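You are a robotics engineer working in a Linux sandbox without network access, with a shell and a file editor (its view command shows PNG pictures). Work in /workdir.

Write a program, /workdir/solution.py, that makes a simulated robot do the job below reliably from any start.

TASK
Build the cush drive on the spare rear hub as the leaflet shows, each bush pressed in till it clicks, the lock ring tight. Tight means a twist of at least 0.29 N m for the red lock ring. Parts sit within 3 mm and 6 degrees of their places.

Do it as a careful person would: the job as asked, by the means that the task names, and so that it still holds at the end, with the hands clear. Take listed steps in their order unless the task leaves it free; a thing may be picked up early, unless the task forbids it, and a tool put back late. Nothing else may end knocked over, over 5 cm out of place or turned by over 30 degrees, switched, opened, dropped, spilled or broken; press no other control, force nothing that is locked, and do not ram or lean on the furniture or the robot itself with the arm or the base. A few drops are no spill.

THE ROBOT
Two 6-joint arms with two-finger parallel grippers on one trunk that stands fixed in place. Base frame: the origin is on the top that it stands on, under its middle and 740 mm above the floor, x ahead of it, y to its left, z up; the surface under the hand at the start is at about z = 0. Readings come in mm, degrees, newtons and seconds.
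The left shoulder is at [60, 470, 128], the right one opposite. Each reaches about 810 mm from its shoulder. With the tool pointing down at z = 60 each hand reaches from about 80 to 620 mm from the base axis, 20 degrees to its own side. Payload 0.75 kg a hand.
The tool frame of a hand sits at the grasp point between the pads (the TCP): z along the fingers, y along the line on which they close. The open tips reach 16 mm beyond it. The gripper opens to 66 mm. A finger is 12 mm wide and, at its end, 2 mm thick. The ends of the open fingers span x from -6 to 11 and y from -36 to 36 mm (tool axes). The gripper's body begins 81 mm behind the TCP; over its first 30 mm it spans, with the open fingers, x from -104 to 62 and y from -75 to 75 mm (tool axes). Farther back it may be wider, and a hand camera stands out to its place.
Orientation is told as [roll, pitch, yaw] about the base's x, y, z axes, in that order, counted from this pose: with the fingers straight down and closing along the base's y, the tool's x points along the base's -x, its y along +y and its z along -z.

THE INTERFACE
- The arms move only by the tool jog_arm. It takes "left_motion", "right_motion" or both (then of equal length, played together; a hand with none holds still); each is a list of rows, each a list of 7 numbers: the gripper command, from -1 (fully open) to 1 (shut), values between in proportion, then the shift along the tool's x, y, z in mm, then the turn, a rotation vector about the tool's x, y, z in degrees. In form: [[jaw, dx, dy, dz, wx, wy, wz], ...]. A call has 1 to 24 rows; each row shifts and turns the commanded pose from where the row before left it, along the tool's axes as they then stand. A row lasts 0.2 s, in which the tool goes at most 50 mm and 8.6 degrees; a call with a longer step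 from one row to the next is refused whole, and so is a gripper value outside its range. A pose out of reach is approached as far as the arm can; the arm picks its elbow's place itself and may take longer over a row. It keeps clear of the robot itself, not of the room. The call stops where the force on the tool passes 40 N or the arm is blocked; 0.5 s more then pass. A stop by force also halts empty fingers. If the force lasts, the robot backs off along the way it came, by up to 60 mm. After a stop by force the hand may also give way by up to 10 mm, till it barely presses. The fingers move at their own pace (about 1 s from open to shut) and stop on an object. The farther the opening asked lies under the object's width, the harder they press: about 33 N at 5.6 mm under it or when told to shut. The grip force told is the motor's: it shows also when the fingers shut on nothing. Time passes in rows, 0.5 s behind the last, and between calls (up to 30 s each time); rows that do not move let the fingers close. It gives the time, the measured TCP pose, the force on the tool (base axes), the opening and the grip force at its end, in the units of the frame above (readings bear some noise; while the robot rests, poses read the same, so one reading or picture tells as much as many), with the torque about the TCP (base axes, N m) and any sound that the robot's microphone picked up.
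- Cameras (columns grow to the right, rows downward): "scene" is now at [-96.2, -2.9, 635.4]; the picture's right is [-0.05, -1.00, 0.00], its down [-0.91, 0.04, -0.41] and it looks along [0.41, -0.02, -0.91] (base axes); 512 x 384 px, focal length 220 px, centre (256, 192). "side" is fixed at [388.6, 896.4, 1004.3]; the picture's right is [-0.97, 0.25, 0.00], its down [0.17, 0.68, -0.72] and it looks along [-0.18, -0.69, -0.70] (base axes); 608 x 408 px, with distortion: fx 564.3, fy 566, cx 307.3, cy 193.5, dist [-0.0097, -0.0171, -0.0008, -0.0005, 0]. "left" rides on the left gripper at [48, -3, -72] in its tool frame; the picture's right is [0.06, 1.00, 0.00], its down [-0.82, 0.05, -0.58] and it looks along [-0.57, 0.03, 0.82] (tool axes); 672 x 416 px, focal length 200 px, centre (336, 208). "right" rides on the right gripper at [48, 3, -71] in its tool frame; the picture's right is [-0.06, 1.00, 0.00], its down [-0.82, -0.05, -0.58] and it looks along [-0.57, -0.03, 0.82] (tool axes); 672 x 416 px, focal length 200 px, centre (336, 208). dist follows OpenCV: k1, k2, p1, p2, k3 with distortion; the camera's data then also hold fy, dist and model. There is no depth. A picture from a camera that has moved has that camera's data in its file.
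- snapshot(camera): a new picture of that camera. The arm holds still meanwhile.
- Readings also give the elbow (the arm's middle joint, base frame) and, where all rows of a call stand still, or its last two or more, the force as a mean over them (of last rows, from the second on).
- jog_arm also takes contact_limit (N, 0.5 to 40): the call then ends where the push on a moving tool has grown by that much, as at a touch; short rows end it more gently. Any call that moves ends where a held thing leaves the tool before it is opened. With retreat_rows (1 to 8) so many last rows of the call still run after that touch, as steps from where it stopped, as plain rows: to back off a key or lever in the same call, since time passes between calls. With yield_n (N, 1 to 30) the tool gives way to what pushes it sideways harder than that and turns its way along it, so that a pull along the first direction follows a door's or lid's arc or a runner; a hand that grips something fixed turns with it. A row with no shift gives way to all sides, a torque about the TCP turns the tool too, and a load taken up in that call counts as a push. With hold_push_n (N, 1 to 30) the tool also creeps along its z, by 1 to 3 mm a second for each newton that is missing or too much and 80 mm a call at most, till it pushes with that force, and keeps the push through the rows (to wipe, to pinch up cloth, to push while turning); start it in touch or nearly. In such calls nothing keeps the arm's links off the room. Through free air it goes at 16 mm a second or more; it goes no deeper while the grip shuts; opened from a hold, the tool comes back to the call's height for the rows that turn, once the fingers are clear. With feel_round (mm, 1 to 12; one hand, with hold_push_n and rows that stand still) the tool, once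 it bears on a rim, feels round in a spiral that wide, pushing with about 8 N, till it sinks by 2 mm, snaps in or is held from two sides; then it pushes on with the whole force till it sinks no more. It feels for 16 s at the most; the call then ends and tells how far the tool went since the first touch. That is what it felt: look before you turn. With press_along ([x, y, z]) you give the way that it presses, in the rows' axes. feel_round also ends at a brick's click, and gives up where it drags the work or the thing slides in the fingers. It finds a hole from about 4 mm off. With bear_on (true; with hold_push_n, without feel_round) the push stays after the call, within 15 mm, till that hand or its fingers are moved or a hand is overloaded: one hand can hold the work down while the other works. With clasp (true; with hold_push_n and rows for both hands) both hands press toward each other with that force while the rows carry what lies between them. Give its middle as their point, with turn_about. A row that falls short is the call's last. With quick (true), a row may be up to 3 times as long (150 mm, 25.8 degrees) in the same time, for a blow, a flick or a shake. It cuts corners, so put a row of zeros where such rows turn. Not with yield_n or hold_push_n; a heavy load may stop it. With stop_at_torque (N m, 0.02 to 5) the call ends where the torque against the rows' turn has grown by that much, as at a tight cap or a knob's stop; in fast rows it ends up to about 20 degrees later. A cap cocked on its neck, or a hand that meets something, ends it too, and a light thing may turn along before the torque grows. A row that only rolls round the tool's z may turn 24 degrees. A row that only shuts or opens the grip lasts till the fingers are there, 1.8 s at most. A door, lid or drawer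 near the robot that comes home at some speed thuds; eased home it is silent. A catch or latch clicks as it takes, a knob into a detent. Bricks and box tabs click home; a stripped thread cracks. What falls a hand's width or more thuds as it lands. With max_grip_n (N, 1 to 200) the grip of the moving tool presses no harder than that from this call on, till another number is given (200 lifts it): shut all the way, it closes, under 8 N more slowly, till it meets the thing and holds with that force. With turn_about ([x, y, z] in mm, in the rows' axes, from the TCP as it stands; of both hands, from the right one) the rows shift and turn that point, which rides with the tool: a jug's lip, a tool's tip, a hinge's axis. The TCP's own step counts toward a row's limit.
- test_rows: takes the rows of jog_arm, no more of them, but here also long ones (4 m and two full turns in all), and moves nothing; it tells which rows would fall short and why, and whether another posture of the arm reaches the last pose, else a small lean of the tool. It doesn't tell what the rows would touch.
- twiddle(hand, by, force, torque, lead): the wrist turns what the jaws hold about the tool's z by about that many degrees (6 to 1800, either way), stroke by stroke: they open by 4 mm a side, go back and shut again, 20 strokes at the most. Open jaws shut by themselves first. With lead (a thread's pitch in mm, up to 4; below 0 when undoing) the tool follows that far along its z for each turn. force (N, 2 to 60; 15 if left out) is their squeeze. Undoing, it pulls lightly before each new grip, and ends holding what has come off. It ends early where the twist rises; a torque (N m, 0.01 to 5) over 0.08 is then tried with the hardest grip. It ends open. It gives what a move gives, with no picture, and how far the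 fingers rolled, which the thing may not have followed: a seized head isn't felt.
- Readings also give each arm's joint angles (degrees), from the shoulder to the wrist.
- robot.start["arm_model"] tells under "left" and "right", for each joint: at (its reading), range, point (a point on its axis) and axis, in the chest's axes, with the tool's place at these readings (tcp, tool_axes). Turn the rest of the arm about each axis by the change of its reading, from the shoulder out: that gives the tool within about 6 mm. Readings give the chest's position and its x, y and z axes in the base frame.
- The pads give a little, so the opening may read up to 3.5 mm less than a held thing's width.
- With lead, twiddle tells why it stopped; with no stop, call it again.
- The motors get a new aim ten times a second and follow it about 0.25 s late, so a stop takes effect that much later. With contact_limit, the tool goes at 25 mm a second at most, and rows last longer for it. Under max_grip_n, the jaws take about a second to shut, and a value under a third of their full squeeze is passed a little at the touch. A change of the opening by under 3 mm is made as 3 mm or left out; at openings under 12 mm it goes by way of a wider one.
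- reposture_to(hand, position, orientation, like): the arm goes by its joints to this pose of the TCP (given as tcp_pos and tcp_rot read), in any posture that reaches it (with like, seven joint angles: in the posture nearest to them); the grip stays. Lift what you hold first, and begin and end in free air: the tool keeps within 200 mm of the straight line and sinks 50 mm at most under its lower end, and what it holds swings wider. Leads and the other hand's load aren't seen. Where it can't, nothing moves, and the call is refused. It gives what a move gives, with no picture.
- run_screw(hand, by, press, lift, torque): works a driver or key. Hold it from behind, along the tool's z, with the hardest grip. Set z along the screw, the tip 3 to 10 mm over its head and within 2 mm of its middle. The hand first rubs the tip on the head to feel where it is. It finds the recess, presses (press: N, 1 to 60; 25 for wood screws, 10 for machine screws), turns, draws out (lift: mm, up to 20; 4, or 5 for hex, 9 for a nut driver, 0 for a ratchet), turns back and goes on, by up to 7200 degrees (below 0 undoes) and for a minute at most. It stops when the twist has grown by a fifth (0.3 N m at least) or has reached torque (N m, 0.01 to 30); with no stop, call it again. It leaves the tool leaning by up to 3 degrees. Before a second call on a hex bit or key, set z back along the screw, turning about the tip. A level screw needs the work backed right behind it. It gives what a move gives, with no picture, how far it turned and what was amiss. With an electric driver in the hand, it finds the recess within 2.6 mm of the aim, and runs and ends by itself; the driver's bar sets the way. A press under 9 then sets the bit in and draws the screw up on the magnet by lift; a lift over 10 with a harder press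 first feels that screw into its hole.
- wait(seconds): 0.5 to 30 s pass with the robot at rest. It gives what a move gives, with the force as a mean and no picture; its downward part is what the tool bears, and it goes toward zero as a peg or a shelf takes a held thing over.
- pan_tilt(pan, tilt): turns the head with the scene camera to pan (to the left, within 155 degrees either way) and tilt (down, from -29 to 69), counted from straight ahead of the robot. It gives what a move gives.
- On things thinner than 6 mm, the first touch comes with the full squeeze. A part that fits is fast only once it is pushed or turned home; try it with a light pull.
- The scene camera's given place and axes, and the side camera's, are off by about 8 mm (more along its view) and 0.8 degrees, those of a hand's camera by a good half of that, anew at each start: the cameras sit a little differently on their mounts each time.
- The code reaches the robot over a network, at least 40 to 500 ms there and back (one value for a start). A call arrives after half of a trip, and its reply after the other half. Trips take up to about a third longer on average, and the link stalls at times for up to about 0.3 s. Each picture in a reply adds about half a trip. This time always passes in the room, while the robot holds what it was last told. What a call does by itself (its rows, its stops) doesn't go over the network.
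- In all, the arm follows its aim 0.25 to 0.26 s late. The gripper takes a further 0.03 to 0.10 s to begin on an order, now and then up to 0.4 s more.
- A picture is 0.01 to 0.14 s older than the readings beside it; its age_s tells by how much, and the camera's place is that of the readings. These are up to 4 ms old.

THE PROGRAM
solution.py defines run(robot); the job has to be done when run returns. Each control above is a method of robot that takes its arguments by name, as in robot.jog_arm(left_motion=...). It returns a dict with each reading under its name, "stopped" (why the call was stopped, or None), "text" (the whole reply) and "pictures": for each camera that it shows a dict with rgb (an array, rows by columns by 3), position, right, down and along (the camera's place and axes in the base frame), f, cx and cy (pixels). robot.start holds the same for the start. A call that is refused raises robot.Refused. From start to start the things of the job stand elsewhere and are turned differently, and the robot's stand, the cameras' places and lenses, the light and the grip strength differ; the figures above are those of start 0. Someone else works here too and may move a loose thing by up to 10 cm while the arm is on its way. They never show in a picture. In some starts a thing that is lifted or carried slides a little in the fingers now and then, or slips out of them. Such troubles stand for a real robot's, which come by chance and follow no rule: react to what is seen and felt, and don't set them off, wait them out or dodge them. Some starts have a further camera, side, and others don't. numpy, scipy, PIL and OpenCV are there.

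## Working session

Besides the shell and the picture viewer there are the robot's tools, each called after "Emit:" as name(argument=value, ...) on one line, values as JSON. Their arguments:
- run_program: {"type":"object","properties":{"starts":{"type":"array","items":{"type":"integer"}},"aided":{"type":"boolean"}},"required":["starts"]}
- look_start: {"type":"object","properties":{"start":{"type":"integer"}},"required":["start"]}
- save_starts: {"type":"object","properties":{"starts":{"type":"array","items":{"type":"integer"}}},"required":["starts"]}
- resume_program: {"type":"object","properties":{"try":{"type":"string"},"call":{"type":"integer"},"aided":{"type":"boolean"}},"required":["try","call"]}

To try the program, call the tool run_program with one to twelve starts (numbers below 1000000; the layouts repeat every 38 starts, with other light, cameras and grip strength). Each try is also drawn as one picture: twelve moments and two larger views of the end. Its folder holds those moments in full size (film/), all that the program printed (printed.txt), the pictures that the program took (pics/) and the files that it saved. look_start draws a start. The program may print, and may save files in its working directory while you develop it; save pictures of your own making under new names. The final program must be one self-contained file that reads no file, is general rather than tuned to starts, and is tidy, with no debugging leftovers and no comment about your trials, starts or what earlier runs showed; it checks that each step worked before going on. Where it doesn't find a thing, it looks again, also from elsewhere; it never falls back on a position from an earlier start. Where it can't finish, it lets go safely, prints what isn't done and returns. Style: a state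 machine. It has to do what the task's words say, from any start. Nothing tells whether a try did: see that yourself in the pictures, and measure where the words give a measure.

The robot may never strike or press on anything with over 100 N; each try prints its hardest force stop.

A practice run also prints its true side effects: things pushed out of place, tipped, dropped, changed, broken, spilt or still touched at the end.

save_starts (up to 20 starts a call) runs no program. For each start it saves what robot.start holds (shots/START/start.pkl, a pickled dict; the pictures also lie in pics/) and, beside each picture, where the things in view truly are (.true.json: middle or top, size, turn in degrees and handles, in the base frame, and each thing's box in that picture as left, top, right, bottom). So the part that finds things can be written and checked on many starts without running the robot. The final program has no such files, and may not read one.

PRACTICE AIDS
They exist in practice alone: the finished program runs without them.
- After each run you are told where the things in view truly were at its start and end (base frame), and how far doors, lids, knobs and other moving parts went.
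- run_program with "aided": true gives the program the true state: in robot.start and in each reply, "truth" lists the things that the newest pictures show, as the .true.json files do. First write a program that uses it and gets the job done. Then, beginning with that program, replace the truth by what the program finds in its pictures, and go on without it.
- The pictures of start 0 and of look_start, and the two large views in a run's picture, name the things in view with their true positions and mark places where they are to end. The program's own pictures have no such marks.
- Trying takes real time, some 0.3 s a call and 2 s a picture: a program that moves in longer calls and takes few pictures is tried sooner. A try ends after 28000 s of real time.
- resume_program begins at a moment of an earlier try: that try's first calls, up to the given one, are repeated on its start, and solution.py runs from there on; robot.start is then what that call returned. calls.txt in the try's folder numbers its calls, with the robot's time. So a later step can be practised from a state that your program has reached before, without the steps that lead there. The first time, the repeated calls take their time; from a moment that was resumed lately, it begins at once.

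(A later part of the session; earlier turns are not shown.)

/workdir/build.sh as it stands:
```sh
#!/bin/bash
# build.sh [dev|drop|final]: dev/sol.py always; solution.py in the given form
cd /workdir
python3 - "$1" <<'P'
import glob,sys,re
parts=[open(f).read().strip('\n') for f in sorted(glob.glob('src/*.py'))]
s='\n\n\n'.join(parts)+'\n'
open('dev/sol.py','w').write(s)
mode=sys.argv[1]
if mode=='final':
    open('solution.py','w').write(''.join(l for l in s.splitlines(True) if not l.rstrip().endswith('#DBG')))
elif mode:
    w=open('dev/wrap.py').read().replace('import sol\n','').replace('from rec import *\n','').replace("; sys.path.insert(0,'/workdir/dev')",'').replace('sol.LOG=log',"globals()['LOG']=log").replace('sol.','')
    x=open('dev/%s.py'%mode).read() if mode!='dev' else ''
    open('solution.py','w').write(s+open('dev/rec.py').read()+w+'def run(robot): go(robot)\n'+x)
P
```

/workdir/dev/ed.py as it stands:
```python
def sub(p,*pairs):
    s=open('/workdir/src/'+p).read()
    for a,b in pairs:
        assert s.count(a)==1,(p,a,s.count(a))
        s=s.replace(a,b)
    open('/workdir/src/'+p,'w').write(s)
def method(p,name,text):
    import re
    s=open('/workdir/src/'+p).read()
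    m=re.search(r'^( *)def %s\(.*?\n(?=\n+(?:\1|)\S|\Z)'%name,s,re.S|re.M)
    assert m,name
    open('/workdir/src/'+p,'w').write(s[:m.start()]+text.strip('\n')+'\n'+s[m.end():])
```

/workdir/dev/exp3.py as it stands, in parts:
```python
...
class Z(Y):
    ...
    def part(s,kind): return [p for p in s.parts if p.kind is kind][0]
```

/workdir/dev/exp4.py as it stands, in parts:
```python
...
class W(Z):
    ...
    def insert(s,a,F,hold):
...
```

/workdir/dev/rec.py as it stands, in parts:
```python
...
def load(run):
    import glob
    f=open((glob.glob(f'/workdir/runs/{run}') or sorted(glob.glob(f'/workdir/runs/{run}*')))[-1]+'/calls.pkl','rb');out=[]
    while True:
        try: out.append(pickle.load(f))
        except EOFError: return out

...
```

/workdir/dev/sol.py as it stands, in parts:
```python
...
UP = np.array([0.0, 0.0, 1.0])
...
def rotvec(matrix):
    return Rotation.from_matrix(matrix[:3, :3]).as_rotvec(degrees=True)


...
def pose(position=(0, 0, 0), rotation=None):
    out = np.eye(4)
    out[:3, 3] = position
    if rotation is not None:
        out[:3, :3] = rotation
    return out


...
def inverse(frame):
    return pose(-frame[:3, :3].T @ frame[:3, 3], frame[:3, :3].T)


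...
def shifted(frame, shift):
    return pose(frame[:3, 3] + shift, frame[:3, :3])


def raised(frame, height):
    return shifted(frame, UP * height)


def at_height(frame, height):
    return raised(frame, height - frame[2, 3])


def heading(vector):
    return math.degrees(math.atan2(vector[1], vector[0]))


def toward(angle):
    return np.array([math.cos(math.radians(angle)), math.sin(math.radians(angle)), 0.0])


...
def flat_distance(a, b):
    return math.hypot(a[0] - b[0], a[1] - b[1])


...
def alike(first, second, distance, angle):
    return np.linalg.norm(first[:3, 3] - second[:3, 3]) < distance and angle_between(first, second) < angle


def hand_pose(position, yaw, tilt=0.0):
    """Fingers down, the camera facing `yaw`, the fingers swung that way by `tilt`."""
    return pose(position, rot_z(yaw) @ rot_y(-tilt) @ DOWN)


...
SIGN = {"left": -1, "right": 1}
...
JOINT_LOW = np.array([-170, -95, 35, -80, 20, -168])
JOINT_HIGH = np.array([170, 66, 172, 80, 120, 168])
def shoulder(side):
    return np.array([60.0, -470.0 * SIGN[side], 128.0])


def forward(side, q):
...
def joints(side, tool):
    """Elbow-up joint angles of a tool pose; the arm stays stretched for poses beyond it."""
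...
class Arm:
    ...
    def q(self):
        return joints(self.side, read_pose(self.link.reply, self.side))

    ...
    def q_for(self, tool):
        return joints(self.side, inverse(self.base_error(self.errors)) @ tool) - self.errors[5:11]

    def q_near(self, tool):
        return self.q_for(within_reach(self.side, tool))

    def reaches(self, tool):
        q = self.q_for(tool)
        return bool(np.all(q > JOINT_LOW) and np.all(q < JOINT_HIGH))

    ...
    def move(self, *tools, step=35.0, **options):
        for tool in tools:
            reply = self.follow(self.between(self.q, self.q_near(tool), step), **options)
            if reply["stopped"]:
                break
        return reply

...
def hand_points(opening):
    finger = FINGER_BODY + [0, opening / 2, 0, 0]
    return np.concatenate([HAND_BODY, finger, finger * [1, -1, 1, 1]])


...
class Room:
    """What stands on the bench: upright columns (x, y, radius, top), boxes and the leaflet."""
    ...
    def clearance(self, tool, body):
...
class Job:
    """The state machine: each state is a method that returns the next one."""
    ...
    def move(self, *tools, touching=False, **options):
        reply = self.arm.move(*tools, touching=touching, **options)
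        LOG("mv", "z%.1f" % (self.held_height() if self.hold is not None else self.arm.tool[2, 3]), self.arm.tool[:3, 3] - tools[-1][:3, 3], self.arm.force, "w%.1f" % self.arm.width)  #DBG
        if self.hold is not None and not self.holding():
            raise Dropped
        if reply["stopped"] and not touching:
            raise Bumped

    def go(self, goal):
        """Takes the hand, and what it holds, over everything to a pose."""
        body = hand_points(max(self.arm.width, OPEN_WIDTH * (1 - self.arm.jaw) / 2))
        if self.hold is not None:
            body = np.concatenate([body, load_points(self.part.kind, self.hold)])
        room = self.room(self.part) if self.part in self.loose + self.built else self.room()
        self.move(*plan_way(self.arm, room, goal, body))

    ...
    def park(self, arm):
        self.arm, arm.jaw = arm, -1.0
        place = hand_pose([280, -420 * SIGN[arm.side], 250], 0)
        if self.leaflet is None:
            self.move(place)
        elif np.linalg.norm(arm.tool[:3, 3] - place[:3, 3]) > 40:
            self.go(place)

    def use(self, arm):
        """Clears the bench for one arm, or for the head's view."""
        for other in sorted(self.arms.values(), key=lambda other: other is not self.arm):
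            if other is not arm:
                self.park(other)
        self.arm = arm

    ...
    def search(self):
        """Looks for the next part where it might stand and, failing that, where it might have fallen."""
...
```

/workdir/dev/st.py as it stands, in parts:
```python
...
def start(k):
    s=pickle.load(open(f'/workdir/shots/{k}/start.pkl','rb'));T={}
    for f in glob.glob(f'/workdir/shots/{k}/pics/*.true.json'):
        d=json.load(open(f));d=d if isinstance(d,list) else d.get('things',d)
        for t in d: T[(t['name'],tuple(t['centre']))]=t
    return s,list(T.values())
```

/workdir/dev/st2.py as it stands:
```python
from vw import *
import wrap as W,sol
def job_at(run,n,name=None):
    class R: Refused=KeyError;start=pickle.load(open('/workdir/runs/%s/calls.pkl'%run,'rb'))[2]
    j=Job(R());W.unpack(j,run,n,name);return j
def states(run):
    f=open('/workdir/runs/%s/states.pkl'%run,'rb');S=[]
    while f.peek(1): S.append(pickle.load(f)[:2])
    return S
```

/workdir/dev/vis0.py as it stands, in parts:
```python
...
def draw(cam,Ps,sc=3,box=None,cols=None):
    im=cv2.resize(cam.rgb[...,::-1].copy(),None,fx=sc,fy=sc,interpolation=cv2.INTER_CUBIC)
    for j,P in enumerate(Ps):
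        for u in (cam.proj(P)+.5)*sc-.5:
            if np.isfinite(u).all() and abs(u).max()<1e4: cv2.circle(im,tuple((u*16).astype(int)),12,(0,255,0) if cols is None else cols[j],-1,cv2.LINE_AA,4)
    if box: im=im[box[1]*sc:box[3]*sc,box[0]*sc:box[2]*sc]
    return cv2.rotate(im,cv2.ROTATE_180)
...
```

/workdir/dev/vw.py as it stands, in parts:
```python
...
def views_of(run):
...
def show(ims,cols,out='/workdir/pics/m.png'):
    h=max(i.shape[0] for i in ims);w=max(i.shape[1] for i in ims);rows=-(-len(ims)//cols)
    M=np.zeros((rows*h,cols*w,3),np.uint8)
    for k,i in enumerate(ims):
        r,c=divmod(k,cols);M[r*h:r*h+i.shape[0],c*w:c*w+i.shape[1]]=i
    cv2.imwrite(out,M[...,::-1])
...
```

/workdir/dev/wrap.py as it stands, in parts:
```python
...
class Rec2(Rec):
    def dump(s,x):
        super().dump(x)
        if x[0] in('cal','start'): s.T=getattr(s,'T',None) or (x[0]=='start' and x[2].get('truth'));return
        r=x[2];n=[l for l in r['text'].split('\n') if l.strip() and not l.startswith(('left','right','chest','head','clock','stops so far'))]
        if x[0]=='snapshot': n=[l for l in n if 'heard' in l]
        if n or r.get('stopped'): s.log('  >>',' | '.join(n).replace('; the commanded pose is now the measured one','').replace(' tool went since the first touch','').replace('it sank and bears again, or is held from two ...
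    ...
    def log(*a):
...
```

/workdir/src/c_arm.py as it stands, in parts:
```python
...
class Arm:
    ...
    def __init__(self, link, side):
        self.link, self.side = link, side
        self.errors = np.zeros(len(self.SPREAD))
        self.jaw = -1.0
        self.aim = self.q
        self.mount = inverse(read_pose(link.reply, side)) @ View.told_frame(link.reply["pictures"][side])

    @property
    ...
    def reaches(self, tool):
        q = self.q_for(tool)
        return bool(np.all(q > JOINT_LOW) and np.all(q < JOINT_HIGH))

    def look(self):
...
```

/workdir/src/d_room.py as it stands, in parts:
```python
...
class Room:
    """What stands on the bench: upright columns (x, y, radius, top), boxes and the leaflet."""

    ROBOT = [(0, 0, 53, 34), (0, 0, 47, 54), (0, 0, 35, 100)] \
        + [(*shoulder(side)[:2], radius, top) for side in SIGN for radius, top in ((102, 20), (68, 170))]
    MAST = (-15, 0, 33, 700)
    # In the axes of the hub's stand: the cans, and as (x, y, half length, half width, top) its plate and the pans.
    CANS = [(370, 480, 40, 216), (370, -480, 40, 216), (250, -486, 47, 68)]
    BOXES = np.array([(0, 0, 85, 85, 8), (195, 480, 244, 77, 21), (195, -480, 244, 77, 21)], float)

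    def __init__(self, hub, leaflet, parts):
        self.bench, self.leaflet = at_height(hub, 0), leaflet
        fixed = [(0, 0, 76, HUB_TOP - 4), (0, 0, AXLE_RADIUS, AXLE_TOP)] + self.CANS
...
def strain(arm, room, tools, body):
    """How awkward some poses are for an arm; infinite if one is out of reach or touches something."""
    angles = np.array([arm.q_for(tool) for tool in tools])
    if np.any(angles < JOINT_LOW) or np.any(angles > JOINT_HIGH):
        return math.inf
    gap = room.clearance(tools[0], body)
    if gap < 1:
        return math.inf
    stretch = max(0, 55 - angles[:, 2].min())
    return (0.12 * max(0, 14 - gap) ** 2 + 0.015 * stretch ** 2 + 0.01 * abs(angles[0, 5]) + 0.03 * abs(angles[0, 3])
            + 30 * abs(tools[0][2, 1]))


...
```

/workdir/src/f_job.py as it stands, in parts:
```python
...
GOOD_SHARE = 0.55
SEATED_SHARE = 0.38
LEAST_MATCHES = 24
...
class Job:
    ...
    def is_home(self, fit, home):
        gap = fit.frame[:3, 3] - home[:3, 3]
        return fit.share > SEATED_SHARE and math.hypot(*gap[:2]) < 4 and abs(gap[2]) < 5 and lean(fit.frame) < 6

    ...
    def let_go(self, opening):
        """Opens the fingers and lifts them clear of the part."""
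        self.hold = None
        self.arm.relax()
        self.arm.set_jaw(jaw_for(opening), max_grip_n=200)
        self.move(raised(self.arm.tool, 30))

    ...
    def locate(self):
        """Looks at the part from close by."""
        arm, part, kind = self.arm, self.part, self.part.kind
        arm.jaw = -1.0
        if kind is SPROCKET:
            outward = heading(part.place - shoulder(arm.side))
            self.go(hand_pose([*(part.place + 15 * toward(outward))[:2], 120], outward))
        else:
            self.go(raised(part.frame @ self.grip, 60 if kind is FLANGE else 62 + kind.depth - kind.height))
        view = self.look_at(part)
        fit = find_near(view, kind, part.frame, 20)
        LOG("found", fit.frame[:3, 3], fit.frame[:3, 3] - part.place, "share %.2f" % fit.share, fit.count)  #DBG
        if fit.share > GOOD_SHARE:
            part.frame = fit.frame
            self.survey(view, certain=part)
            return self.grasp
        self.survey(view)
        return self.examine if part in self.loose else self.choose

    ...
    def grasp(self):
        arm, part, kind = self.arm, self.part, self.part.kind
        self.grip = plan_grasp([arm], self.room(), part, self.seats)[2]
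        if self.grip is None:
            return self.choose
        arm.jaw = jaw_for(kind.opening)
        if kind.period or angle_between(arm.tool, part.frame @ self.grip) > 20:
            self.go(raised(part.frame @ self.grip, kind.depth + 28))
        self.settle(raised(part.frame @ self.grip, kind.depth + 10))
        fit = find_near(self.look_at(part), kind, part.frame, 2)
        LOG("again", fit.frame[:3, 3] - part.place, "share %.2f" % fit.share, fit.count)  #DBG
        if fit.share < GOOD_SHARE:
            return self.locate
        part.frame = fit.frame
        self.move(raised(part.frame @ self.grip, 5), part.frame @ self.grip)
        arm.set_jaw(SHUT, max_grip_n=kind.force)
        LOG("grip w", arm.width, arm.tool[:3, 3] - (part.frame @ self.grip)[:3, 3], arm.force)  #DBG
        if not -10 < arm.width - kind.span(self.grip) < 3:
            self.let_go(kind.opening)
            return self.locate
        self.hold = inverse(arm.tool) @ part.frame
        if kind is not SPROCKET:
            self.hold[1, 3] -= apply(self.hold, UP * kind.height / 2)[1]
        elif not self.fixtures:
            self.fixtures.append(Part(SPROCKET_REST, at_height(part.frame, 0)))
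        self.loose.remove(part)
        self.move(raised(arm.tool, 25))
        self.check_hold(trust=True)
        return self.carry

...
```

View /workdir/pics/m.png

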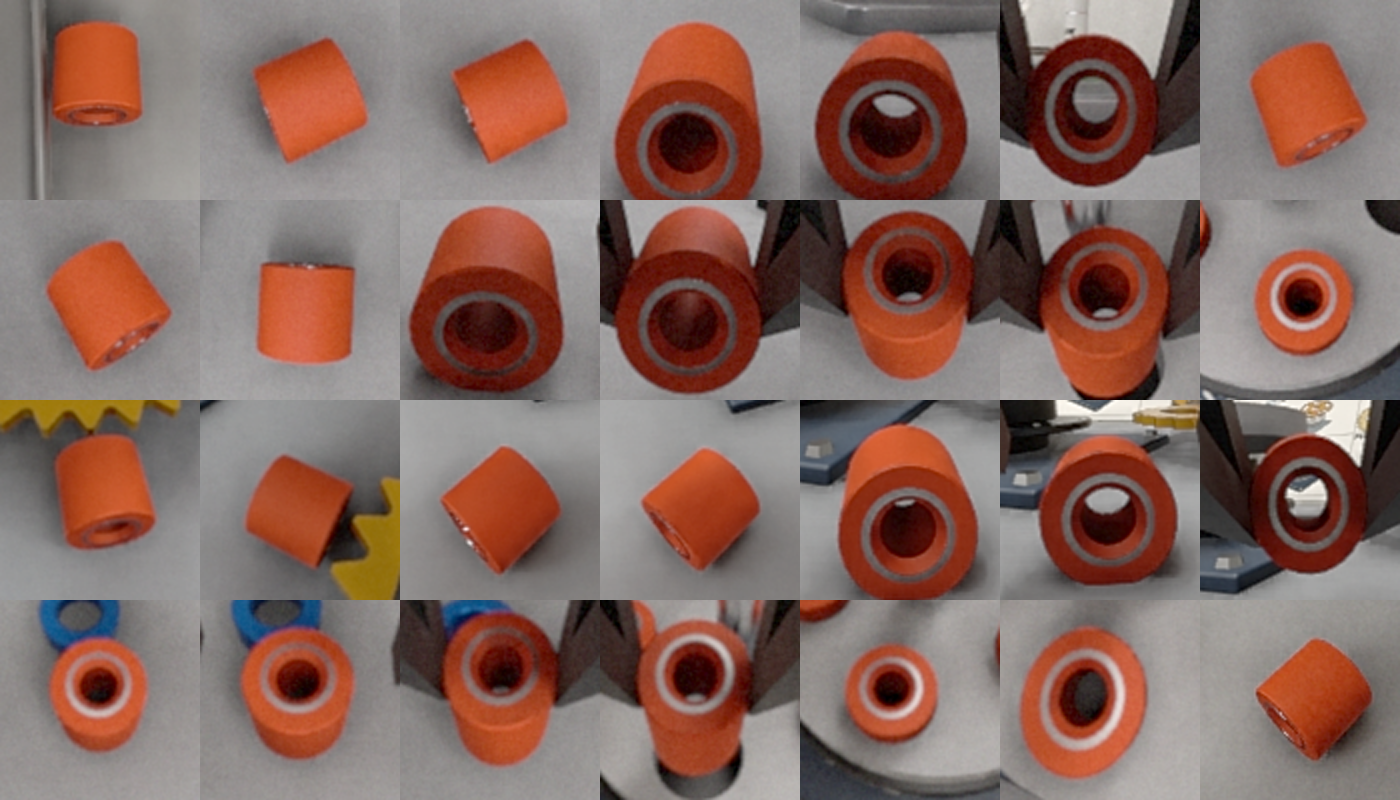

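```bash
cd /workdir/dev && export OMP_NUM_THREADS=1 && cat > t63.py <<'E'
from st2 import *
np.set_printoptions(precision=1,suppress=True)
ims=[]
V,hub,C=views_of('039_start7')
print([(m,t['centre'],t['tilt']) for m,v in V.items() for t in v.truth or [] if 'flange' in t['name'] and m>346][:3])
for m in (353,636,646):
    v=V[m];ims.append(draw(v,[],np.array([347,258,20.]),*((60,3) if m==353 else (180,1))))
V,hub,C=views_of('039_start2');ims.append(draw(V[712],[],np.array([270,-90,115.]),90,2))
show(ims,4)
j=job_at('039_start3',126,'grasp');T=j.part.frame@j.grip;print(T,j.arm.q_for(T),j.arm.q_near(T))
C=load('039_start3');C=[c for c in C if c[0]!='cal'];print(C[131][2]['text'])
E
python3 t63.py
```

```text
[]
[[ -0.8   0.5  -0.2 147. ]
 [  0.5   0.8   0.1 372.9]
 [  0.3  -0.   -1.   22.6]
 [  0.    0.    0.    1. ]] [ 42.  -16.2 152.4   5.5  59.5   7. ] [ 42.  -16.2 152.4   5.5  59.5   7. ]
clock: 164.1
left_tcp_pos: [142.6, 372.0, 101.8]
left_tcp_rot: [-2.2, 16.2, -32.9]
left_ft_force: [0.1, 0.4, 3.1]
left_torque: [0.11, 0.19, -0.02]
left_gripper_width: 46.0
left_gripper_force: 0.1
left_joint angles: [42.4, -28.6, 0.0, 143.5, 4.9, 80.8, 8.3]
left_elbow: [-6.9, 530.9, 420.1]
left hand out of reach, approached as far as the arm can: row 1 (row 1: the arm would meet the robot's body; short by 25.0 mm and 1.0 degrees)
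right_tcp_pos: [289.1, -423.2, 248.5]
right_tcp_rot: [-3.2, -3.8, 0.5]
right_ft_force: [-1.5, -0.1, -1.0]
right_torque: [0.08, -0.14, 0.04]
right_gripper_width: 66.0
right_gripper_force: 0.0
right_joint angles: [15.0, -25.6, 0.0, 111.1, -4.0, 91.6, 14.3]
right_elbow: [-13.0, -490.1, 424.1]
left joints allow a turn about the tool's z of: [180.0, -160.0]
chest position: [-0.2, 0.1, 127.8]
chest axes: [[1.0, 0.0, 0.0], [0.0, 1.0, 0.0], [0.0, 0.0, 1.0]]
head pan, tilt: [0.0, 64.1]
```

View /workdir/pics/m.png

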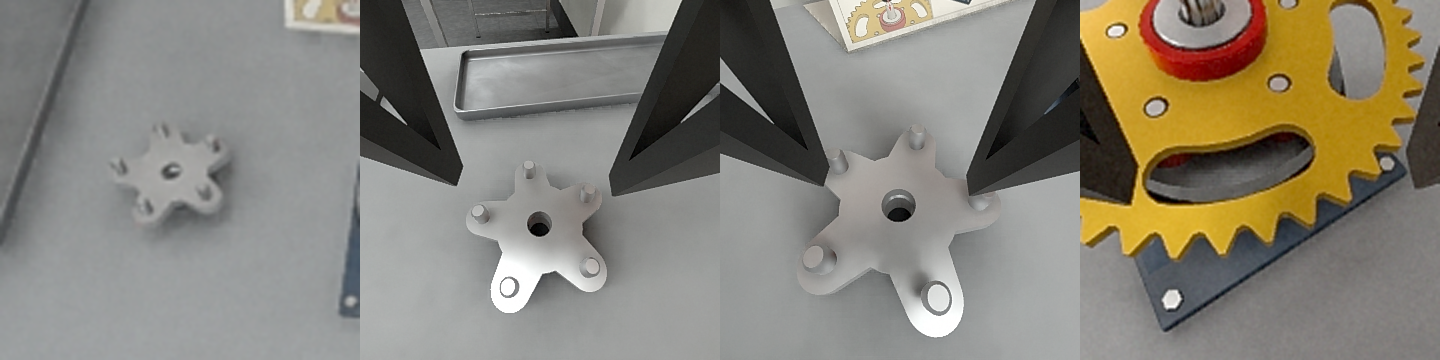

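```bash
cd /workdir && cat > dev/selfcol.py <<'E'
def run(robot):
    import random;random.seed(1)
    job=Job(robot);job.use(None);out=[]
    for side,arm in job.arms.items():
        for centre,radii,N in ((shoulder(side),(105,215),260),(np.zeros(3),(70,190),160)):
            mid=-35*-SIGN[side] if centre[1] else 0
            home=hand_pose(shoulder(side)*[1,1,0]+(260*toward(35*SIGN[side]) if centre[1] else 380*toward(70*SIGN[side]))+UP*230,(35 if centre[1] else 70)*SIGN[side])
            arm.move(home);now=forward(side,arm.aim)
            for _ in range(N):
                a=SIGN[side]*random.uniform(10,100) if centre[1] else -SIGN[side]*random.uniform(-20,100)
                p=centre*[1,1,0]+random.uniform(*radii)*toward(a)+UP*random.uniform(18,50)
                T=hand_pose(p,heading(p-shoulder(side))+random.uniform(-165,165),random.choice((0,0,10,-10,18,-18,26,-26)))
                if not arm.reaches(T): continue
                rows=[];b=now
                for t in (at_height(shifted(T,60*toward(a)),200),raised(T,70),T):
                    c=inverse(b)@t;rows.append([-0.4,*map(float,c[:3,3]),*map(float,rotvec(c))]);b=t
                r=robot.test_rows(**{side+'_motion':rows});out.append((side,T,r['text'] if isinstance(r,dict) else r))
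        job.park(arm)
    pickle.dump(out,open('selfcol.pkl','wb'));print(len(out))
E
./build.sh selfcol
```

```text
(no output)
```

Emit:
run_program(starts=[3], aided=true)

```text
start 3: the program ran to its end; ended at 88 s after 831 calls; force stops 0; side effects: none; picture: runs/040_start3/film.png
truly, at the start (base frame, mm): blue inner spacer middle [207.0, 269.0, 6.0], turned -51.0 degrees; five-pin drive flange middle [331.0, 186.0, 24.0], turned -95.0 degrees; quick-change sprocket middle [360.0, -312.0, 23.0], turned -91.0 degrees; black axle collar middle [78.0, -147.0, 10.0], turned 96.0 degrees; orange cush bush middle [465.0, 227.0, 14.0], turned -144.0 degrees; orange cush bush middle [35.0, 200.0, 14.0], turned 163.0 degrees; orange cush bush middle [409.0, 73.0, 14.0], turned -149.0 degrees; orange cush bush middle [128.0, 72.0, 14.0], turned 16.0 degrees; orange cush bush middle [213.0, 165.0, 14.0], turned -38.0 degrees; red lock ring middle [473.0, -31.0, 7.0], turned 22.0 degrees; black sprocket rest middle [360.0, -312.0, 10.0], turned -101.0 degrees; steel drip pan middle [521.0, 430.0, 10.0], turned -96.0 degrees; cush drive leaflet middle [639.0, 19.0, 133.0], turned -95.0 degrees; awning chain lube can middle [695.0, 413.0, 107.0], turned -96.0 degrees
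truly, at the end (base frame, mm): blue inner spacer middle [207.0, 269.0, 6.0], turned -51.0 degrees; five-pin drive flange middle [331.0, 186.0, 24.0], turned -95.0 degrees; quick-change sprocket middle [360.0, -312.0, 23.0], turned -91.0 degrees; black axle collar middle [78.0, -147.0, 10.0], turned 96.0 degrees; orange cush bush middle [465.0, 227.0, 14.0], turned -144.0 degrees; orange cush bush middle [35.0, 200.0, 14.0], turned 163.0 degrees; orange cush bush middle [409.0, 73.0, 14.0], turned -149.0 degrees; orange cush bush middle [128.0, 72.0, 14.0], turned 16.0 degrees; orange cush bush middle [213.0, 165.0, 14.0], turned -38.0 degrees; red lock ring middle [473.0, -31.0, 7.0], turned 22.0 degrees; black sprocket rest middle [360.0, -312.0, 10.0], turned -101.0 degrees; steel drip pan middle [428.0, -526.0, 10.0], turned -96.0 degrees; awning hub grease tin middle [483.0, -536.0, 34.0], turned -96.0 degrees; steel drip pan middle [521.0, 430.0, 10.0], turned -96.0 degrees; awning contact spray can middle [602.0, -543.0, 107.0], turned -96.0 degrees; awning chain lube can middle [695.0, 413.0, 107.0], turned -96.0 degrees
823
```

```bash
cd /workdir/dev && export OMP_NUM_THREADS=1 && cat > t64.py <<'E'
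from st2 import *
import re,collections
D=pickle.load(open('/workdir/runs/040_start3/selfcol.pkl','rb'))
print(collections.Counter(re.sub(r'[-\d.]+','#',t)[:170] for s,T,t in D).most_common(6))
room=Room(pose([2000,0,0]),pose([2000,0,0]),[]);body=hand_points(46)
R=[]
for s,T,t in D:
    near=flat_distance(T[:3,3],shoulder(s));q=joints(s,T)
    R.append((near<216,room.clearance(T,body),'body' in t or 'short' in t and 'row' in t,near,q[2],q[4],abs(q[5]),q[1]))
R=np.array(R,float)
for k in (1,0):
    print('shoulder' if k else 'mast')
    for lo,hi in ((-99,-10),(-10,1),(1,6),(6,12),(12,18),(18,24),(24,30),(30,100)):
        m=(R[:,0]==k)&(R[:,1]>=lo)&(R[:,1]<hi);print('  ',lo,hi,int(m.sum()),int(R[m,2].sum()))
m=(R[:,1]>=1)&(R[:,2]>0);print(np.round(R[m][np.argsort(-R[m,1])][:30,[0,1,3,4,5,6,7]]).astype(int))
E
python3 t64.py
```

```text
[('every row is in reach', 469), ("right hand would fall short: row # (row #: the arm would meet the robot's body; short by # mm and # degrees; no clear posture reaches the last pose from here; it does wit", 71), ("left hand would fall short: row # (row #: the arm would meet the robot's body; short by # mm and # degrees; no clear posture reaches the last pose from here; it does with", 67), ("right hand would fall short: row # (row #: the arm would meet the robot's body; short by # mm and # degrees; no clear posture reaches the last pose from here)", 60), ("left hand would fall short: row # (row #: the arm would meet the robot's body; short by # mm and # degrees; no clear posture reaches the last pose from here)", 54), ("left hand would fall short: row #, # (row #: the arm would meet the robot's body; short by # mm and # degrees; no clear posture reaches the last pose from here)", 32)]
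shoulder
   -99 -10 164 157
   -10 1 56 47
   1 6 29 24
   6 12 31 26
   12 18 20 9
   18 24 26 7
   24 30 33 1
   30 100 148 5
mast
   -99 -10 80 59
   -10 1 36 8
   1 6 14 1
   6 12 24 0
   12 18 20 0
   18 24 13 1
   24 30 19 1
   30 100 110 8
[[  1  49 192 142  62 145  -9]
 [  0  49 290 123  60 165   6]
 [  0  49 519  66  78  73  41]
 [  1  49 213 130  72 163   2]
 [  0  49 515  72  69  87  39]
 [  0  49 516  71  70  55  39]
 [  0  49 520  57  87  61  47]
 [  1  48 194 133  73 167  -1]
 [  0  48 324 130  38 157   2]
 [  1  47 212 148  48 112 -20]
 [  0  47 535  71  65  56  37]
 [  0  46 531  66  72 105  42]
 [  1  37 212 144  51 140 -15]
 [  0  27 357 123  41 142   8]
 [  1  24 191 160  40 105 -20]
 [  1  23 172 151  55  43 -10]
 [  0  23 518  70  71 159  39]
 [  1  20 153 156  49  33 -25]
 [  1  20 186 155  50 116 -19]
 [  1  20 179 155  51 124 -16]
 [  1  20 170 152  55 119 -20]
 [  1  18 175 155  49 112 -19]
 [  1  18 175 152  52  87 -24]
 [  1  17 142 146  70  25 -13]
 [  1  17 149 147  67  29 -12]
 [  1  16 151 145  68 155 -11]
 [  1  15 137 145  71  16 -11]
 [  1  14 167 154  49  79 -22]
 [  1  14 184 156  44  88 -22]
 [  1  13 120 147  72   2 -12]]
```

```bash
cd /workdir/dev && export OMP_NUM_THREADS=1 && cat > t65.py <<'E'
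from st2 import *
import re,collections
D=pickle.load(open('/workdir/runs/040_start3/selfcol.pkl','rb'))
D=[(s,T,t) for s,T,t in D if not re.search('short: row 1',t)]
body=hand_points(46);bad=np.array(['short' in t for s,T,t in D]);near=np.array([flat_distance(T[:3,3],shoulder(s))<216 for s,T,t in D])
for r,top in ((68,170),(80,170),(80,200),(88,170),(88,190),(88,220),(92,200),(96,200)):
    Room.ROBOT=Room.ROBOT[:3]+[(*shoulder(side)[:2],a,b) for side in SIGN for a,b in ((102,20),(r,top))]
    room=Room(pose([2000,0,0]),pose([2000,0,0]),[]);c=np.array([room.clearance(T,body) for s,T,t in D])
    print(r,top,'missed',(near&bad&(c>=1)).sum(),'missed>10',(near&bad&(c>=10)).sum(),'lost',(near&~bad&(c<1)).sum(),'of',(near&~bad).sum())
for (s,T,t),x in zip(D,c):
    if x>1 and 'short' in t: print(round(x),np.round(joints(s,T)),t[27:110])
E
python3 t65.py
```

```text
68 170 missed 65 missed>10 27 lost 16 of 231
80 170 missed 22 missed>10 7 lost 25 of 231
80 200 missed 22 missed>10 7 lost 28 of 231
88 170 missed 11 missed>10 3 lost 41 of 231
88 190 missed 10 missed>10 3 lost 42 of 231
88 220 missed 10 missed>10 3 lost 42 of 231
92 200 missed 6 missed>10 1 lost 55 of 231
96 200 missed 4 missed>10 0 lost 75 of 231
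6 [ 27. -11. 145.  10.  71.  16.]  row 3 (row 3: the arm would meet the robot's body; short by 53.0 mm and 0.0 degree
6 [ 45. -10. 147. -10.  68. -16.]  row 3 (row 3: the arm would meet the robot's body; short by 65.0 mm and 0.0 degree
3 [ -0. -13. 146.  14.  70.  25.]  row 3 (row 3: the arm would meet the robot's body; short by 48.0 mm and 0.0 degree
5 [118.  -9. 148. -15.  64. -23.] : row 3 (row 3: the arm would meet the robot's body; short by 72.0 mm and 0.0 degre
4 [ 81.  24.  97.  19.  49. -62.] : row 3 (row 3: the arm would meet the robot's body; short by 6.0 mm and 0.0 degree
```

```bash
cd /workdir/dev && export OMP_NUM_THREADS=1 && cat > t66.py <<'E'
import re,sys,glob,collections,numpy as np
S=collections.defaultdict(list);E=[]
for f in sum([glob.glob('/workdir/runs/%s*/log.txt'%a) for a in sys.argv[1:]],[]):
    if '039_start7' in f or '039_start3' in f or '039_start2' in f: continue
    k=None
    for l in open(f):
        m=re.search(r'\] plan ([a-z ]+?) \[',l)
        if m: k=m.group(1)
        m=re.search(r'\] (found|again|sits|held|ring) .*share (\S+)',l)
        if m: S[k,m.group(1)].append(float(m.group(2)))
        m=re.search(r'grip w \S+ \[(.*?)\]',l)
        if m: E.append(np.linalg.norm(np.array(m.group(1).split(),float)))
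for k in sorted(S): print(*k,len(S[k]),sorted(S[k])[:6],'med',np.median(S[k]))
print(np.round(sorted(E)[-6:],1))
E
python3 t66.py 029 035 036 039
```

```text
black collar again 31 [0.67, 0.71, 0.71, 0.71, 0.71, 0.71] med 0.76
black collar found 32 [0.29, 0.74, 0.74, 0.76, 0.77, 0.77] med 0.835
black collar held 59 [0.65, 0.66, 0.67, 0.68, 0.69, 0.69] med 0.85
black collar sits 28 [0.66, 0.68, 0.73, 0.77, 0.82, 0.82] med 0.85
blue spacer again 34 [0.0, 0.0, 0.65, 0.67, 0.7, 0.71] med 0.8
blue spacer found 36 [0.0, 0.0, 0.6, 0.61, 0.61, 0.62] med 0.685
blue spacer held 60 [0.55, 0.55, 0.59, 0.62, 0.66, 0.66] med 0.81
blue spacer sits 28 [0.51, 0.53, 0.54, 0.55, 0.55, 0.56] med 0.76
drive flange again 33 [0.01, 0.6, 0.66, 0.66, 0.66, 0.67] med 0.75
drive flange found 35 [0.07, 0.12, 0.77, 0.77, 0.77, 0.78] med 0.83
drive flange held 60 [0.3, 0.31, 0.31, 0.31, 0.35, 0.36] med 0.58
drive flange sits 28 [0.44, 0.56, 0.65, 0.66, 0.68, 0.69] med 0.785
orange bush again 204 [0.0, 0.0, 0.77, 0.78, 0.81, 0.82] med 0.97
orange bush found 219 [0.0, 0.0, 0.0, 0.0, 0.03, 0.04] med 0.98
orange bush held 398 [0.22, 0.32, 0.32, 0.32, 0.33, 0.35] med 0.94
orange bush sits 228 [0.24, 0.73, 0.75, 0.75, 0.76, 0.76] med 0.96
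red lock ring again 35 [0.56, 0.6, 0.6, 0.62, 0.62, 0.62] med 0.67
red lock ring found 35 [0.62, 0.65, 0.68, 0.68, 0.68, 0.7] med 0.76
red lock ring held 63 [0.38, 0.43, 0.45, 0.46, 0.47, 0.47] med 0.59
red lock ring ring 30 [0.59, 0.63, 0.63, 0.63, 0.63, 0.63] med 0.65
red lock ring sits 28 [0.58, 0.59, 0.6, 0.63, 0.63, 0.63] med 0.665
sprocket again 29 [0.76, 0.8, 0.81, 0.83, 0.83, 0.84] med 0.88
sprocket found 29 [0.66, 0.69, 0.7, 0.71, 0.71, 0.74] med 0.78
sprocket held 57 [0.56, 0.6, 0.63, 0.64, 0.66, 0.67] med 0.76
sprocket sits 28 [0.47, 0.49, 0.49, 0.5, 0.5, 0.5] med 0.55
[4.8 5.  5.1 5.8 6.5 6.7]
```

```bash
cd /workdir && grep -h "\] found\|\] again" runs/0{29,35,36,39}*/log.txt | grep -o "share.*" | awk '$2>0.1 && $2<0.6 {print $2}' | sort -n | uniq -c | tr '\n' ';'; grep -B3 "held.*share 0.[23]" runs/035_start4[05]/log.txt | grep "held" | head -5 | cut -c1-150; grep -A1 "held.*share 0.[23]" runs/03[59]*/log.txt | grep free | grep -o "share.*" | tr '\n' ';'
```

```text
      1 0.12;      2 0.13;      4 0.14;      1 0.16;      1 0.17;      1 0.18;      1 0.20;      1 0.21;      1 0.29;      1 0.31;      1 0.42;      1 0.43;      1 0.44;      4 0.45;      9 0.46;      6 0.47;      3 0.48;      1 0.51;      2 0.53;      4 0.54;      4 0.55;      9 0.56;      8 0.57;      4 0.58;      1 0.59;runs/035_start45/log.txt:[246] held [ 0.37 -0.3   0.13] [-0.01  0.32 -0.01] share 0.22 18
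share 0.34 42;share 0.94 81;share 0.37 44;share 0.31 37;share 0.32 39;
```

```bash
cd /workdir/dev && export OMP_NUM_THREADS=1 && cat t37.py && python3 t37.py > /tmp/before.txt; cat > /tmp/e1.py <<'E'
import sys;sys.path.insert(0,'/workdir/dev')
from ed import *
sub('d_room.py',('((102, 20), (68, 170))','((102, 20), (86, 175))'))
sub('c_arm.py',('''        self.aim = self.q
        self.mount =''','''        self.aim = self.q
        self.barred = []
        self.mount ='''),
('''        return bool(np.all(q > JOINT_LOW) and np.all(q < JOINT_HIGH))
''','''        return np.all(q > JOINT_LOW) and np.all(q < JOINT_HIGH) and not self.is_barred(tool)

    def is_barred(self, tool):
        """Whether the arm has already fallen short of such a pose."""
        return any(alike(tool, barred, 25, 25) for barred in self.barred)
'''))
sub('d_room.py',('np.any(angles > JOINT_HIGH):','np.any(angles > JOINT_HIGH) or arm.is_barred(tools[0]):'))
sub('f_job.py',('SEATED_SHARE = 0.38','FAIR_SHARE = 0.39'),('fit.share > SEATED_SHARE','fit.share > FAIR_SHARE'),
('''        if fit.share > GOOD_SHARE:
''','''        if fit.share > FAIR_SHARE:
'''),('fit.share < GOOD_SHARE','fit.share < FAIR_SHARE'),
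('''        part.frame = fit.frame
        self.move(raised(part.frame @ self.grip, 5), part.frame @ self.grip)
''','''        part.frame, tool = fit.frame, fit.frame @ self.grip
        self.move(raised(tool, 5), tool)
        if not alike(arm.tool, tool, 11, 8):
            arm.barred.append(tool)
            self.let_go(kind.opening)
            return self.choose
'''))
E
python3 /tmp/e1.py && ../build.sh && python3 t37.py > /tmp/after.txt; diff /tmp/before.txt /tmp/after.txt | cut -c1-220 | head -30; grep -h "grip w" ../runs/03[569]*/log.txt | sed 's/  */ /g' | awk -F'[][]' '{split($4,a," "); if (a[1]^2+a[2]^2+a[3]^2>16 && a[3]<20) print}' | head
```

```text
from st import start
from ds import *
exec(open('/workdir/dev/t36.py').read().split('for k in STARTS')[0])
class RB: Refused=Exception
for k in range(28):
    s,T=start(k);P=parts_of(T);v=View(s['pictures']['scene']);hub,_=spot_hub(v);room=Room(hub,spot_leaflet(v,hub),[]);L=[];Survey(v,room).update(L)
    d=diff(L,P)
    r=RB();r.start=s;j=Job(r);j.hub=hub;j.leaflet=room.leaflet;j.loose=P;j.use=lambda a:setattr(j,'arm',a);out=[]
    import sol
    sol.LOG=lambda *a:out.append('%s%s:%s'%(a[3],a[4][5:],a[5] and a[5][0][0]+str(a[5][1]))) if a[0]=='plan' else None
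    t=time.time()
    while len(j.built)<10:
        j.choose();c,F=best_placing(j.arm,j.room(),j.part.kind,j.grip,j.seats);j.part.frame=F
        if not j.aside: j.loose.remove(j.part);j.built.append(j.part)
    print(k,*(d if d[1] or d[2] else ''),*out,'%.0fs'%(time.time()-t))
5c5
< 4 n11 err 9 [] [('black collar', array([583., 275.]))] 6.0:l0 6.1:l0 5.2:r0 18.2:r18 13.3:r10 15.6:l10 10.4:l18 10.1:r0 3.0:r0 7.6:r0 1s
---
> 4 n11 err 9 [] [('black collar', array([583., 275.]))] 6.0:l0 6.1:l0 5.2:r0 18.2:r18 13.3:r10 15.6:l10 10.4:l18 10.1:r0 4.6:r0 7.6:r0 1s
7c7
< 6 5.2:l0 5.7:l0 5.4:r0 6.3:r0 11.6:r0 8.5:l0 5.4:l10 10.9:r0 6.9:r0 6.9:r0 1s
---
> 6 5.2:l0 5.7:l0 5.4:r0 6.3:r0 11.6:r0 8.5:l0 6.3:l0 10.9:r0 6.9:r0 6.9:r0 1s
9c9
< 8 n9 err 17 ['orange bush'] [] 9.6:l10 5.9:l0 6.7:l0 8.2:l0 13.0:l10 7.0:l0 0.1:l0 11.1:r0 13.0:r18 20.7:r26 1s
---
> 8 n9 err 17 ['orange bush'] [] 17.1:l18 5.9:l0 6.7:l0 8.2:l0 13.0:l10 7.0:l0 0.1:l0 11.1:r0 13.0:r18 20.7:r26 1s
22c22
< 21 10.9:l10 5.6:l0 8.6:l0 7.5:l0 16.5:r10 7.3:l0 0.2:l0 10.7:r0 8.3:r10 11.4:r10 1s
---
> 21 20.7:l18 5.6:l0 8.6:l0 7.5:l0 16.5:r10 7.3:l0 0.2:l0 10.7:r0 8.3:r10 11.4:r10 1s
28c28
< 27 5.5:l0 5.0:r0 5.5:l0 7.7:l0 11.1:r10 7.2:l0 2.1:l0 10.9:r0 9.3:r10 11.2:r10 1s
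---
> 27 5.5:l0 5.0:r0 5.5:l0 7.7:l0 11.1:r10 7.3:l0 2.1:l0 10.9:r0 9.3:r10 11.2:r10 1s
[154] grip w 25.3 [-1.82 0.96 -6.13] [-4.3 5.3 0.8]
[196] grip w 24.1 [ 1.59 -0.98 -4.41] [ 3.5 7.4 10.3]
[245] grip w 23.7 [-0.94 -0.21 -4.32] [ 5. 6.1 10.9]
[497] grip w 24.4 [ 1.02 -1.9 -4.09] [0.6 1.5 2.2]
[283] grip w 30.7 [ 0.28 -2.14 -3.63] [-0.8 -1.3 2.2]
[303] grip w 24.5 [ 0.19 0.94 -4.05] [-0.5 3.3 1.6]
[242] grip w 22.7 [-0.17 -1.2 -4.83] [0.4 3.2 1.4]
[240] grip w 25.0 [-1.38 1.52 -4.71] [-4.5 4.7 0.2]
[534] grip w 25.7 [-0.02 -0.28 -4.66] [ 0.3 -2.7 2.2]
[108] grip w 22.6 [-0.9 -0.26 -4.27] [ 1.4 -0.1 3.8]
```

```bash
cd /workdir && sed -i 's/(86, 175)/(79, 175)/' src/d_room.py && python3 - <<'E'
import sys;sys.path.insert(0,'/workdir/dev')
from st2 import *
print([s for s in states('036_start9') if s[0]>225])
E
cat > dev/res.py <<'E'
CASES=[('036_start9',236,'examine'),('039_start3',118,'examine'),('036_start15',253,'choose'),('036_start13',306,'examine'),('036_start14',155,'examine')]
_choose=Job.choose
def choose(self):
    self.n0=getattr(self,'n0',min(k[1] for k in self.visits if k[1]>=max(k[1] for k in self.visits if k[0]!='choose')))
    return self.finish if len(self.built)>self.n0 else _choose(self)
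Job.choose=choose
def run(robot):
    now=robot.start.get('clock') or robot.wait(seconds=.5)['clock']
    c=min(CASES,key=lambda c:abs(float([l for l in open('/workdir/runs/%s/calls.txt'%c[0]) if l.startswith('%d '%c[1])][0].split()[1])-now))
    print(c);go(robot,restore=c)
E
./build.sh res
```

```text
[(233, 'examine')]
```

```bash
cd /workdir && sed -i "s/'036_start9',236/'036_start9',233/" dev/res.py && ./build.sh res
```

```text
(no output)
```

Emit:
resume_program(try="036_start9", call=233, aided=true)

```text
start 9: the program ran to its end; ended at 466 s after 81 calls; force stops 0; side effects: none; picture: runs/041_start9/film.png
truly, at the start (base frame, mm): blue inner spacer middle [101.0, 190.0, 6.0], turned 64.0 degrees; five-pin drive flange middle [282.0, 307.0, 24.0], turned 73.0 degrees; quick-change sprocket middle [318.0, -259.0, 23.0], turned -98.0 degrees; black axle collar middle [410.0, -118.0, 10.0], turned -127.0 degrees; orange cush bush middle [118.0, 41.0, 14.0], turned -163.0 degrees; orange cush bush middle [416.0, 102.0, 14.0], turned -141.0 degrees; orange cush bush middle [468.0, 207.0, 14.0], turned 62.0 degrees; orange cush bush middle [427.0, -14.0, 14.0], turned 53.0 degrees; orange cush bush middle [162.0, 119.0, 14.0], turned 47.0 degrees; red lock ring middle [167.0, -140.0, 7.0], turned -18.0 degrees; black sprocket rest middle [318.0, -259.0, 10.0], turned -108.0 degrees; cush drive leaflet middle [618.0, 1.0, 133.0], turned -94.0 degrees
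truly, at the end (base frame, mm): blue inner spacer middle [101.0, 190.0, 6.0], turned 64.0 degrees; five-pin drive flange middle [282.0, 307.0, 24.0], turned 73.0 degrees; quick-change sprocket middle [318.0, -259.0, 23.0], turned -98.0 degrees; black axle collar middle [410.0, -118.0, 10.0], turned -127.0 degrees; orange cush bush middle [118.0, 41.0, 14.0], turned -163.0 degrees; orange cush bush middle [416.0, 102.0, 14.0], turned -141.0 degrees; orange cush bush middle [242.0, 23.0, 76.0], turned 96.0 degrees; orange cush bush middle [427.0, -14.0, 14.0], turned 53.0 degrees; orange cush bush middle [294.0, 35.0, 76.0], turned -166.0 degrees; red lock ring middle [167.0, -140.0, 7.0], turned -18.0 degrees; black sprocket rest middle [318.0, -259.0, 10.0], turned -108.0 degrees; steel drip pan middle [425.0, -504.0, 10.0], turned -95.0 degrees; awning hub grease tin middle [479.0, -514.0, 34.0], turned -95.0 degrees; steel drip pan middle [516.0, 452.0, 10.0], turned -95.0 degrees; awning contact spray can middle [599.0, -520.0, 107.0], turned -95.0 degrees; awning chain lube can middle [690.0, 435.0, 107.0], turned -95.0 degrees
('036_start9', 233, 'examine')
The cush drive is built.
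```

Emit:
resume_program(try="039_start3", call=118, aided=true)

```text
start 3: the program ran to its end; ended at 189 s after 29 calls; force stops 0; side effects: none; picture: runs/042_start3/film.png
truly, at the start (base frame, mm): blue inner spacer middle [207.0, 269.0, 6.0], turned -51.0 degrees; five-pin drive flange middle [331.0, 186.0, 24.0], turned -95.0 degrees; quick-change sprocket middle [360.0, -312.0, 23.0], turned -91.0 degrees; black axle collar middle [78.0, -147.0, 10.0], turned 96.0 degrees; orange cush bush middle [465.0, 227.0, 14.0], turned -144.0 degrees; orange cush bush middle [35.0, 200.0, 14.0], turned 163.0 degrees; orange cush bush middle [409.0, 73.0, 14.0], turned -149.0 degrees; orange cush bush middle [128.0, 72.0, 14.0], turned 16.0 degrees; orange cush bush middle [213.0, 165.0, 14.0], turned -38.0 degrees; red lock ring middle [473.0, -31.0, 7.0], turned 22.0 degrees; black sprocket rest middle [360.0, -312.0, 10.0], turned -101.0 degrees; steel drip pan middle [521.0, 430.0, 10.0], turned -96.0 degrees; cush drive leaflet middle [639.0, 19.0, 133.0], turned -95.0 degrees; awning chain lube can middle [695.0, 413.0, 107.0], turned -96.0 degrees
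truly, at the end (base frame, mm): blue inner spacer middle [207.0, 269.0, 6.0], turned -51.0 degrees; five-pin drive flange middle [331.0, 186.0, 24.0], turned -95.0 degrees; quick-change sprocket middle [360.0, -312.0, 23.0], turned -91.0 degrees; black axle collar middle [78.0, -147.0, 10.0], turned 96.0 degrees; orange cush bush middle [246.0, 1.0, 76.0], turned -153.0 degrees; orange cush bush middle [141.0, 375.0, 14.0], turned 148.0 degrees; orange cush bush middle [409.0, 73.0, 14.0], turned -149.0 degrees; orange cush bush middle [128.0, 72.0, 14.0], turned 16.0 degrees; orange cush bush middle [213.0, 165.0, 14.0], turned -38.0 degrees; red lock ring middle [473.0, -31.0, 7.0], turned 22.0 degrees; black sprocket rest middle [360.0, -312.0, 10.0], turned -101.0 degrees; steel drip pan middle [428.0, -526.0, 10.0], turned -96.0 degrees; awning hub grease tin middle [483.0, -536.0, 34.0], turned -96.0 degrees; steel drip pan middle [521.0, 430.0, 10.0], turned -96.0 degrees; awning contact spray can middle [602.0, -543.0, 107.0], turned -96.0 degrees; awning chain lube can middle [695.0, 413.0, 107.0], turned -96.0 degrees
('039_start3', 118, 'examine')
Stopped: the orange bush cannot be gripped where it lies. Not done: orange bush, orange bush, orange bush, orange bush, blue spacer, drive flange, sprocket, red lock ring, black collar, tightening the lock ring.
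```

Emit:
resume_program(try="036_start15", call=253, aided=true)

```text
start 15: the program ran to its end; ended at 444 s after 81 calls; force stops 0; side effects: none; picture: runs/043_start15/film.png
truly, at the start (base frame, mm): blue inner spacer middle [103.0, 281.0, 6.0], turned -14.0 degrees; five-pin drive flange middle [355.0, 186.0, 24.0], turned -62.0 degrees; quick-change sprocket middle [353.0, -194.0, 23.0], turned -90.0 degrees; black axle collar middle [87.0, -106.0, 10.0], turned 63.0 degrees; orange cush bush middle [184.0, 221.0, 14.0], turned 54.0 degrees; orange cush bush middle [96.0, 78.0, 14.0], turned -154.0 degrees; orange cush bush middle [14.0, 280.0, 14.0], turned -141.0 degrees; orange cush bush middle [390.0, 31.0, 14.0], turned -17.0 degrees; orange cush bush middle [245.0, 350.0, 14.0], turned -143.0 degrees; red lock ring middle [79.0, -261.0, 7.0], turned -25.0 degrees; steel drip pan middle [457.0, -434.0, 10.0], turned -89.0 degrees; awning hub grease tin middle [512.0, -438.0, 34.0], turned -89.0 degrees; steel drip pan middle [433.0, 526.0, 10.0], turned -89.0 degrees; awning contact spray can middle [632.0, -430.0, 107.0], turned -89.0 degrees; awning chain lube can middle [608.0, 530.0, 107.0], turned -89.0 degrees; black sprocket rest middle [353.0, -194.0, 10.0], turned -100.0 degrees
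truly, at the end (base frame, mm): blue inner spacer middle [103.0, 281.0, 6.0], turned -14.0 degrees; five-pin drive flange middle [274.0, 270.0, 24.0], turned -90.0 degrees; quick-change sprocket middle [353.0, -194.0, 23.0], turned -90.0 degrees; black axle collar middle [87.0, -106.0, 10.0], turned 63.0 degrees; orange cush bush middle [214.0, 13.0, 76.0], turned 149.0 degrees; orange cush bush middle [266.0, -2.0, 76.0], turned 106.0 degrees; orange cush bush middle [263.0, 85.0, 76.0], turned -138.0 degrees; orange cush bush middle [296.0, 42.0, 76.0], turned -63.0 degrees; orange cush bush middle [212.0, 67.0, 76.0], turned -147.0 degrees; red lock ring middle [79.0, -261.0, 7.0], turned -25.0 degrees; steel drip pan middle [433.0, 526.0, 10.0], turned -89.0 degrees; steel drip pan middle [457.0, -434.0, 10.0], turned -89.0 degrees; awning hub grease tin middle [512.0, -438.0, 34.0], turned -89.0 degrees; black sprocket rest middle [353.0, -194.0, 10.0], turned -100.0 degrees; awning chain lube can middle [608.0, 530.0, 107.0], turned -89.0 degrees; awning contact spray can middle [632.0, -430.0, 107.0], turned -89.0 degrees
('036_start15', 253, 'choose')
The cush drive is built.
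```

Emit:
resume_program(try="036_start13", call=306, aided=true)

```text
start 13: the program ran to its end; ended at 544 s after 60 calls; force stops 0; side effects: none; picture: runs/044_start13/film.png
truly, at the start (base frame, mm): blue inner spacer middle [166.0, 330.0, 6.0], turned 36.0 degrees; five-pin drive flange middle [379.0, 214.0, 24.0], turned 24.0 degrees; quick-change sprocket middle [333.0, -177.0, 23.0], turned -91.0 degrees; black axle collar middle [152.0, -80.0, 10.0], turned -129.0 degrees; orange cush bush middle [409.0, 330.0, 14.0], turned 12.0 degrees; orange cush bush middle [147.0, 16.0, 14.0], turned 177.0 degrees; orange cush bush middle [154.0, 199.0, 14.0], turned 157.0 degrees; orange cush bush middle [238.0, 200.0, 14.0], turned 70.0 degrees; orange cush bush middle [414.0, 77.0, 14.0], turned 135.0 degrees; red lock ring middle [301.0, -303.0, 7.0], turned 12.0 degrees; steel drip pan middle [447.0, 509.0, 10.0], turned -87.0 degrees; steel drip pan middle [492.0, -449.0, 10.0], turned -87.0 degrees; awning hub grease tin middle [547.0, -452.0, 34.0], turned -87.0 degrees; awning chain lube can middle [622.0, 518.0, 107.0], turned -87.0 degrees; awning contact spray can middle [667.0, -441.0, 107.0], turned -87.0 degrees; black sprocket rest middle [333.0, -177.0, 10.0], turned -101.0 degrees
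truly, at the end (base frame, mm): blue inner spacer middle [166.0, 330.0, 6.0], turned 36.0 degrees; five-pin drive flange middle [379.0, 214.0, 24.0], turned 24.0 degrees; quick-change sprocket middle [333.0, -177.0, 23.0], turned -91.0 degrees; black axle collar middle [152.0, -80.0, 10.0], turned -129.0 degrees; orange cush bush middle [236.0, 46.0, 76.0], turned -6.0 degrees; orange cush bush middle [291.0, -22.0, 76.0], turned -106.0 degrees; orange cush bush middle [239.0, -8.0, 76.0], turned -65.0 degrees; orange cush bush middle [287.0, 65.0, 76.0], turned 155.0 degrees; orange cush bush middle [321.0, 23.0, 76.0], turned 18.0 degrees; red lock ring middle [301.0, -303.0, 7.0], turned 12.0 degrees; steel drip pan middle [447.0, 509.0, 10.0], turned -87.0 degrees; steel drip pan middle [492.0, -449.0, 10.0], turned -87.0 degrees; awning hub grease tin middle [547.0, -452.0, 34.0], turned -87.0 degrees; black sprocket rest middle [333.0, -177.0, 10.0], turned -101.0 degrees; awning chain lube can middle [622.0, 518.0, 107.0], turned -87.0 degrees; awning contact spray can middle [667.0, -441.0, 107.0], turned -87.0 degrees
('036_start13', 306, 'examine')
The cush drive is built.
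```

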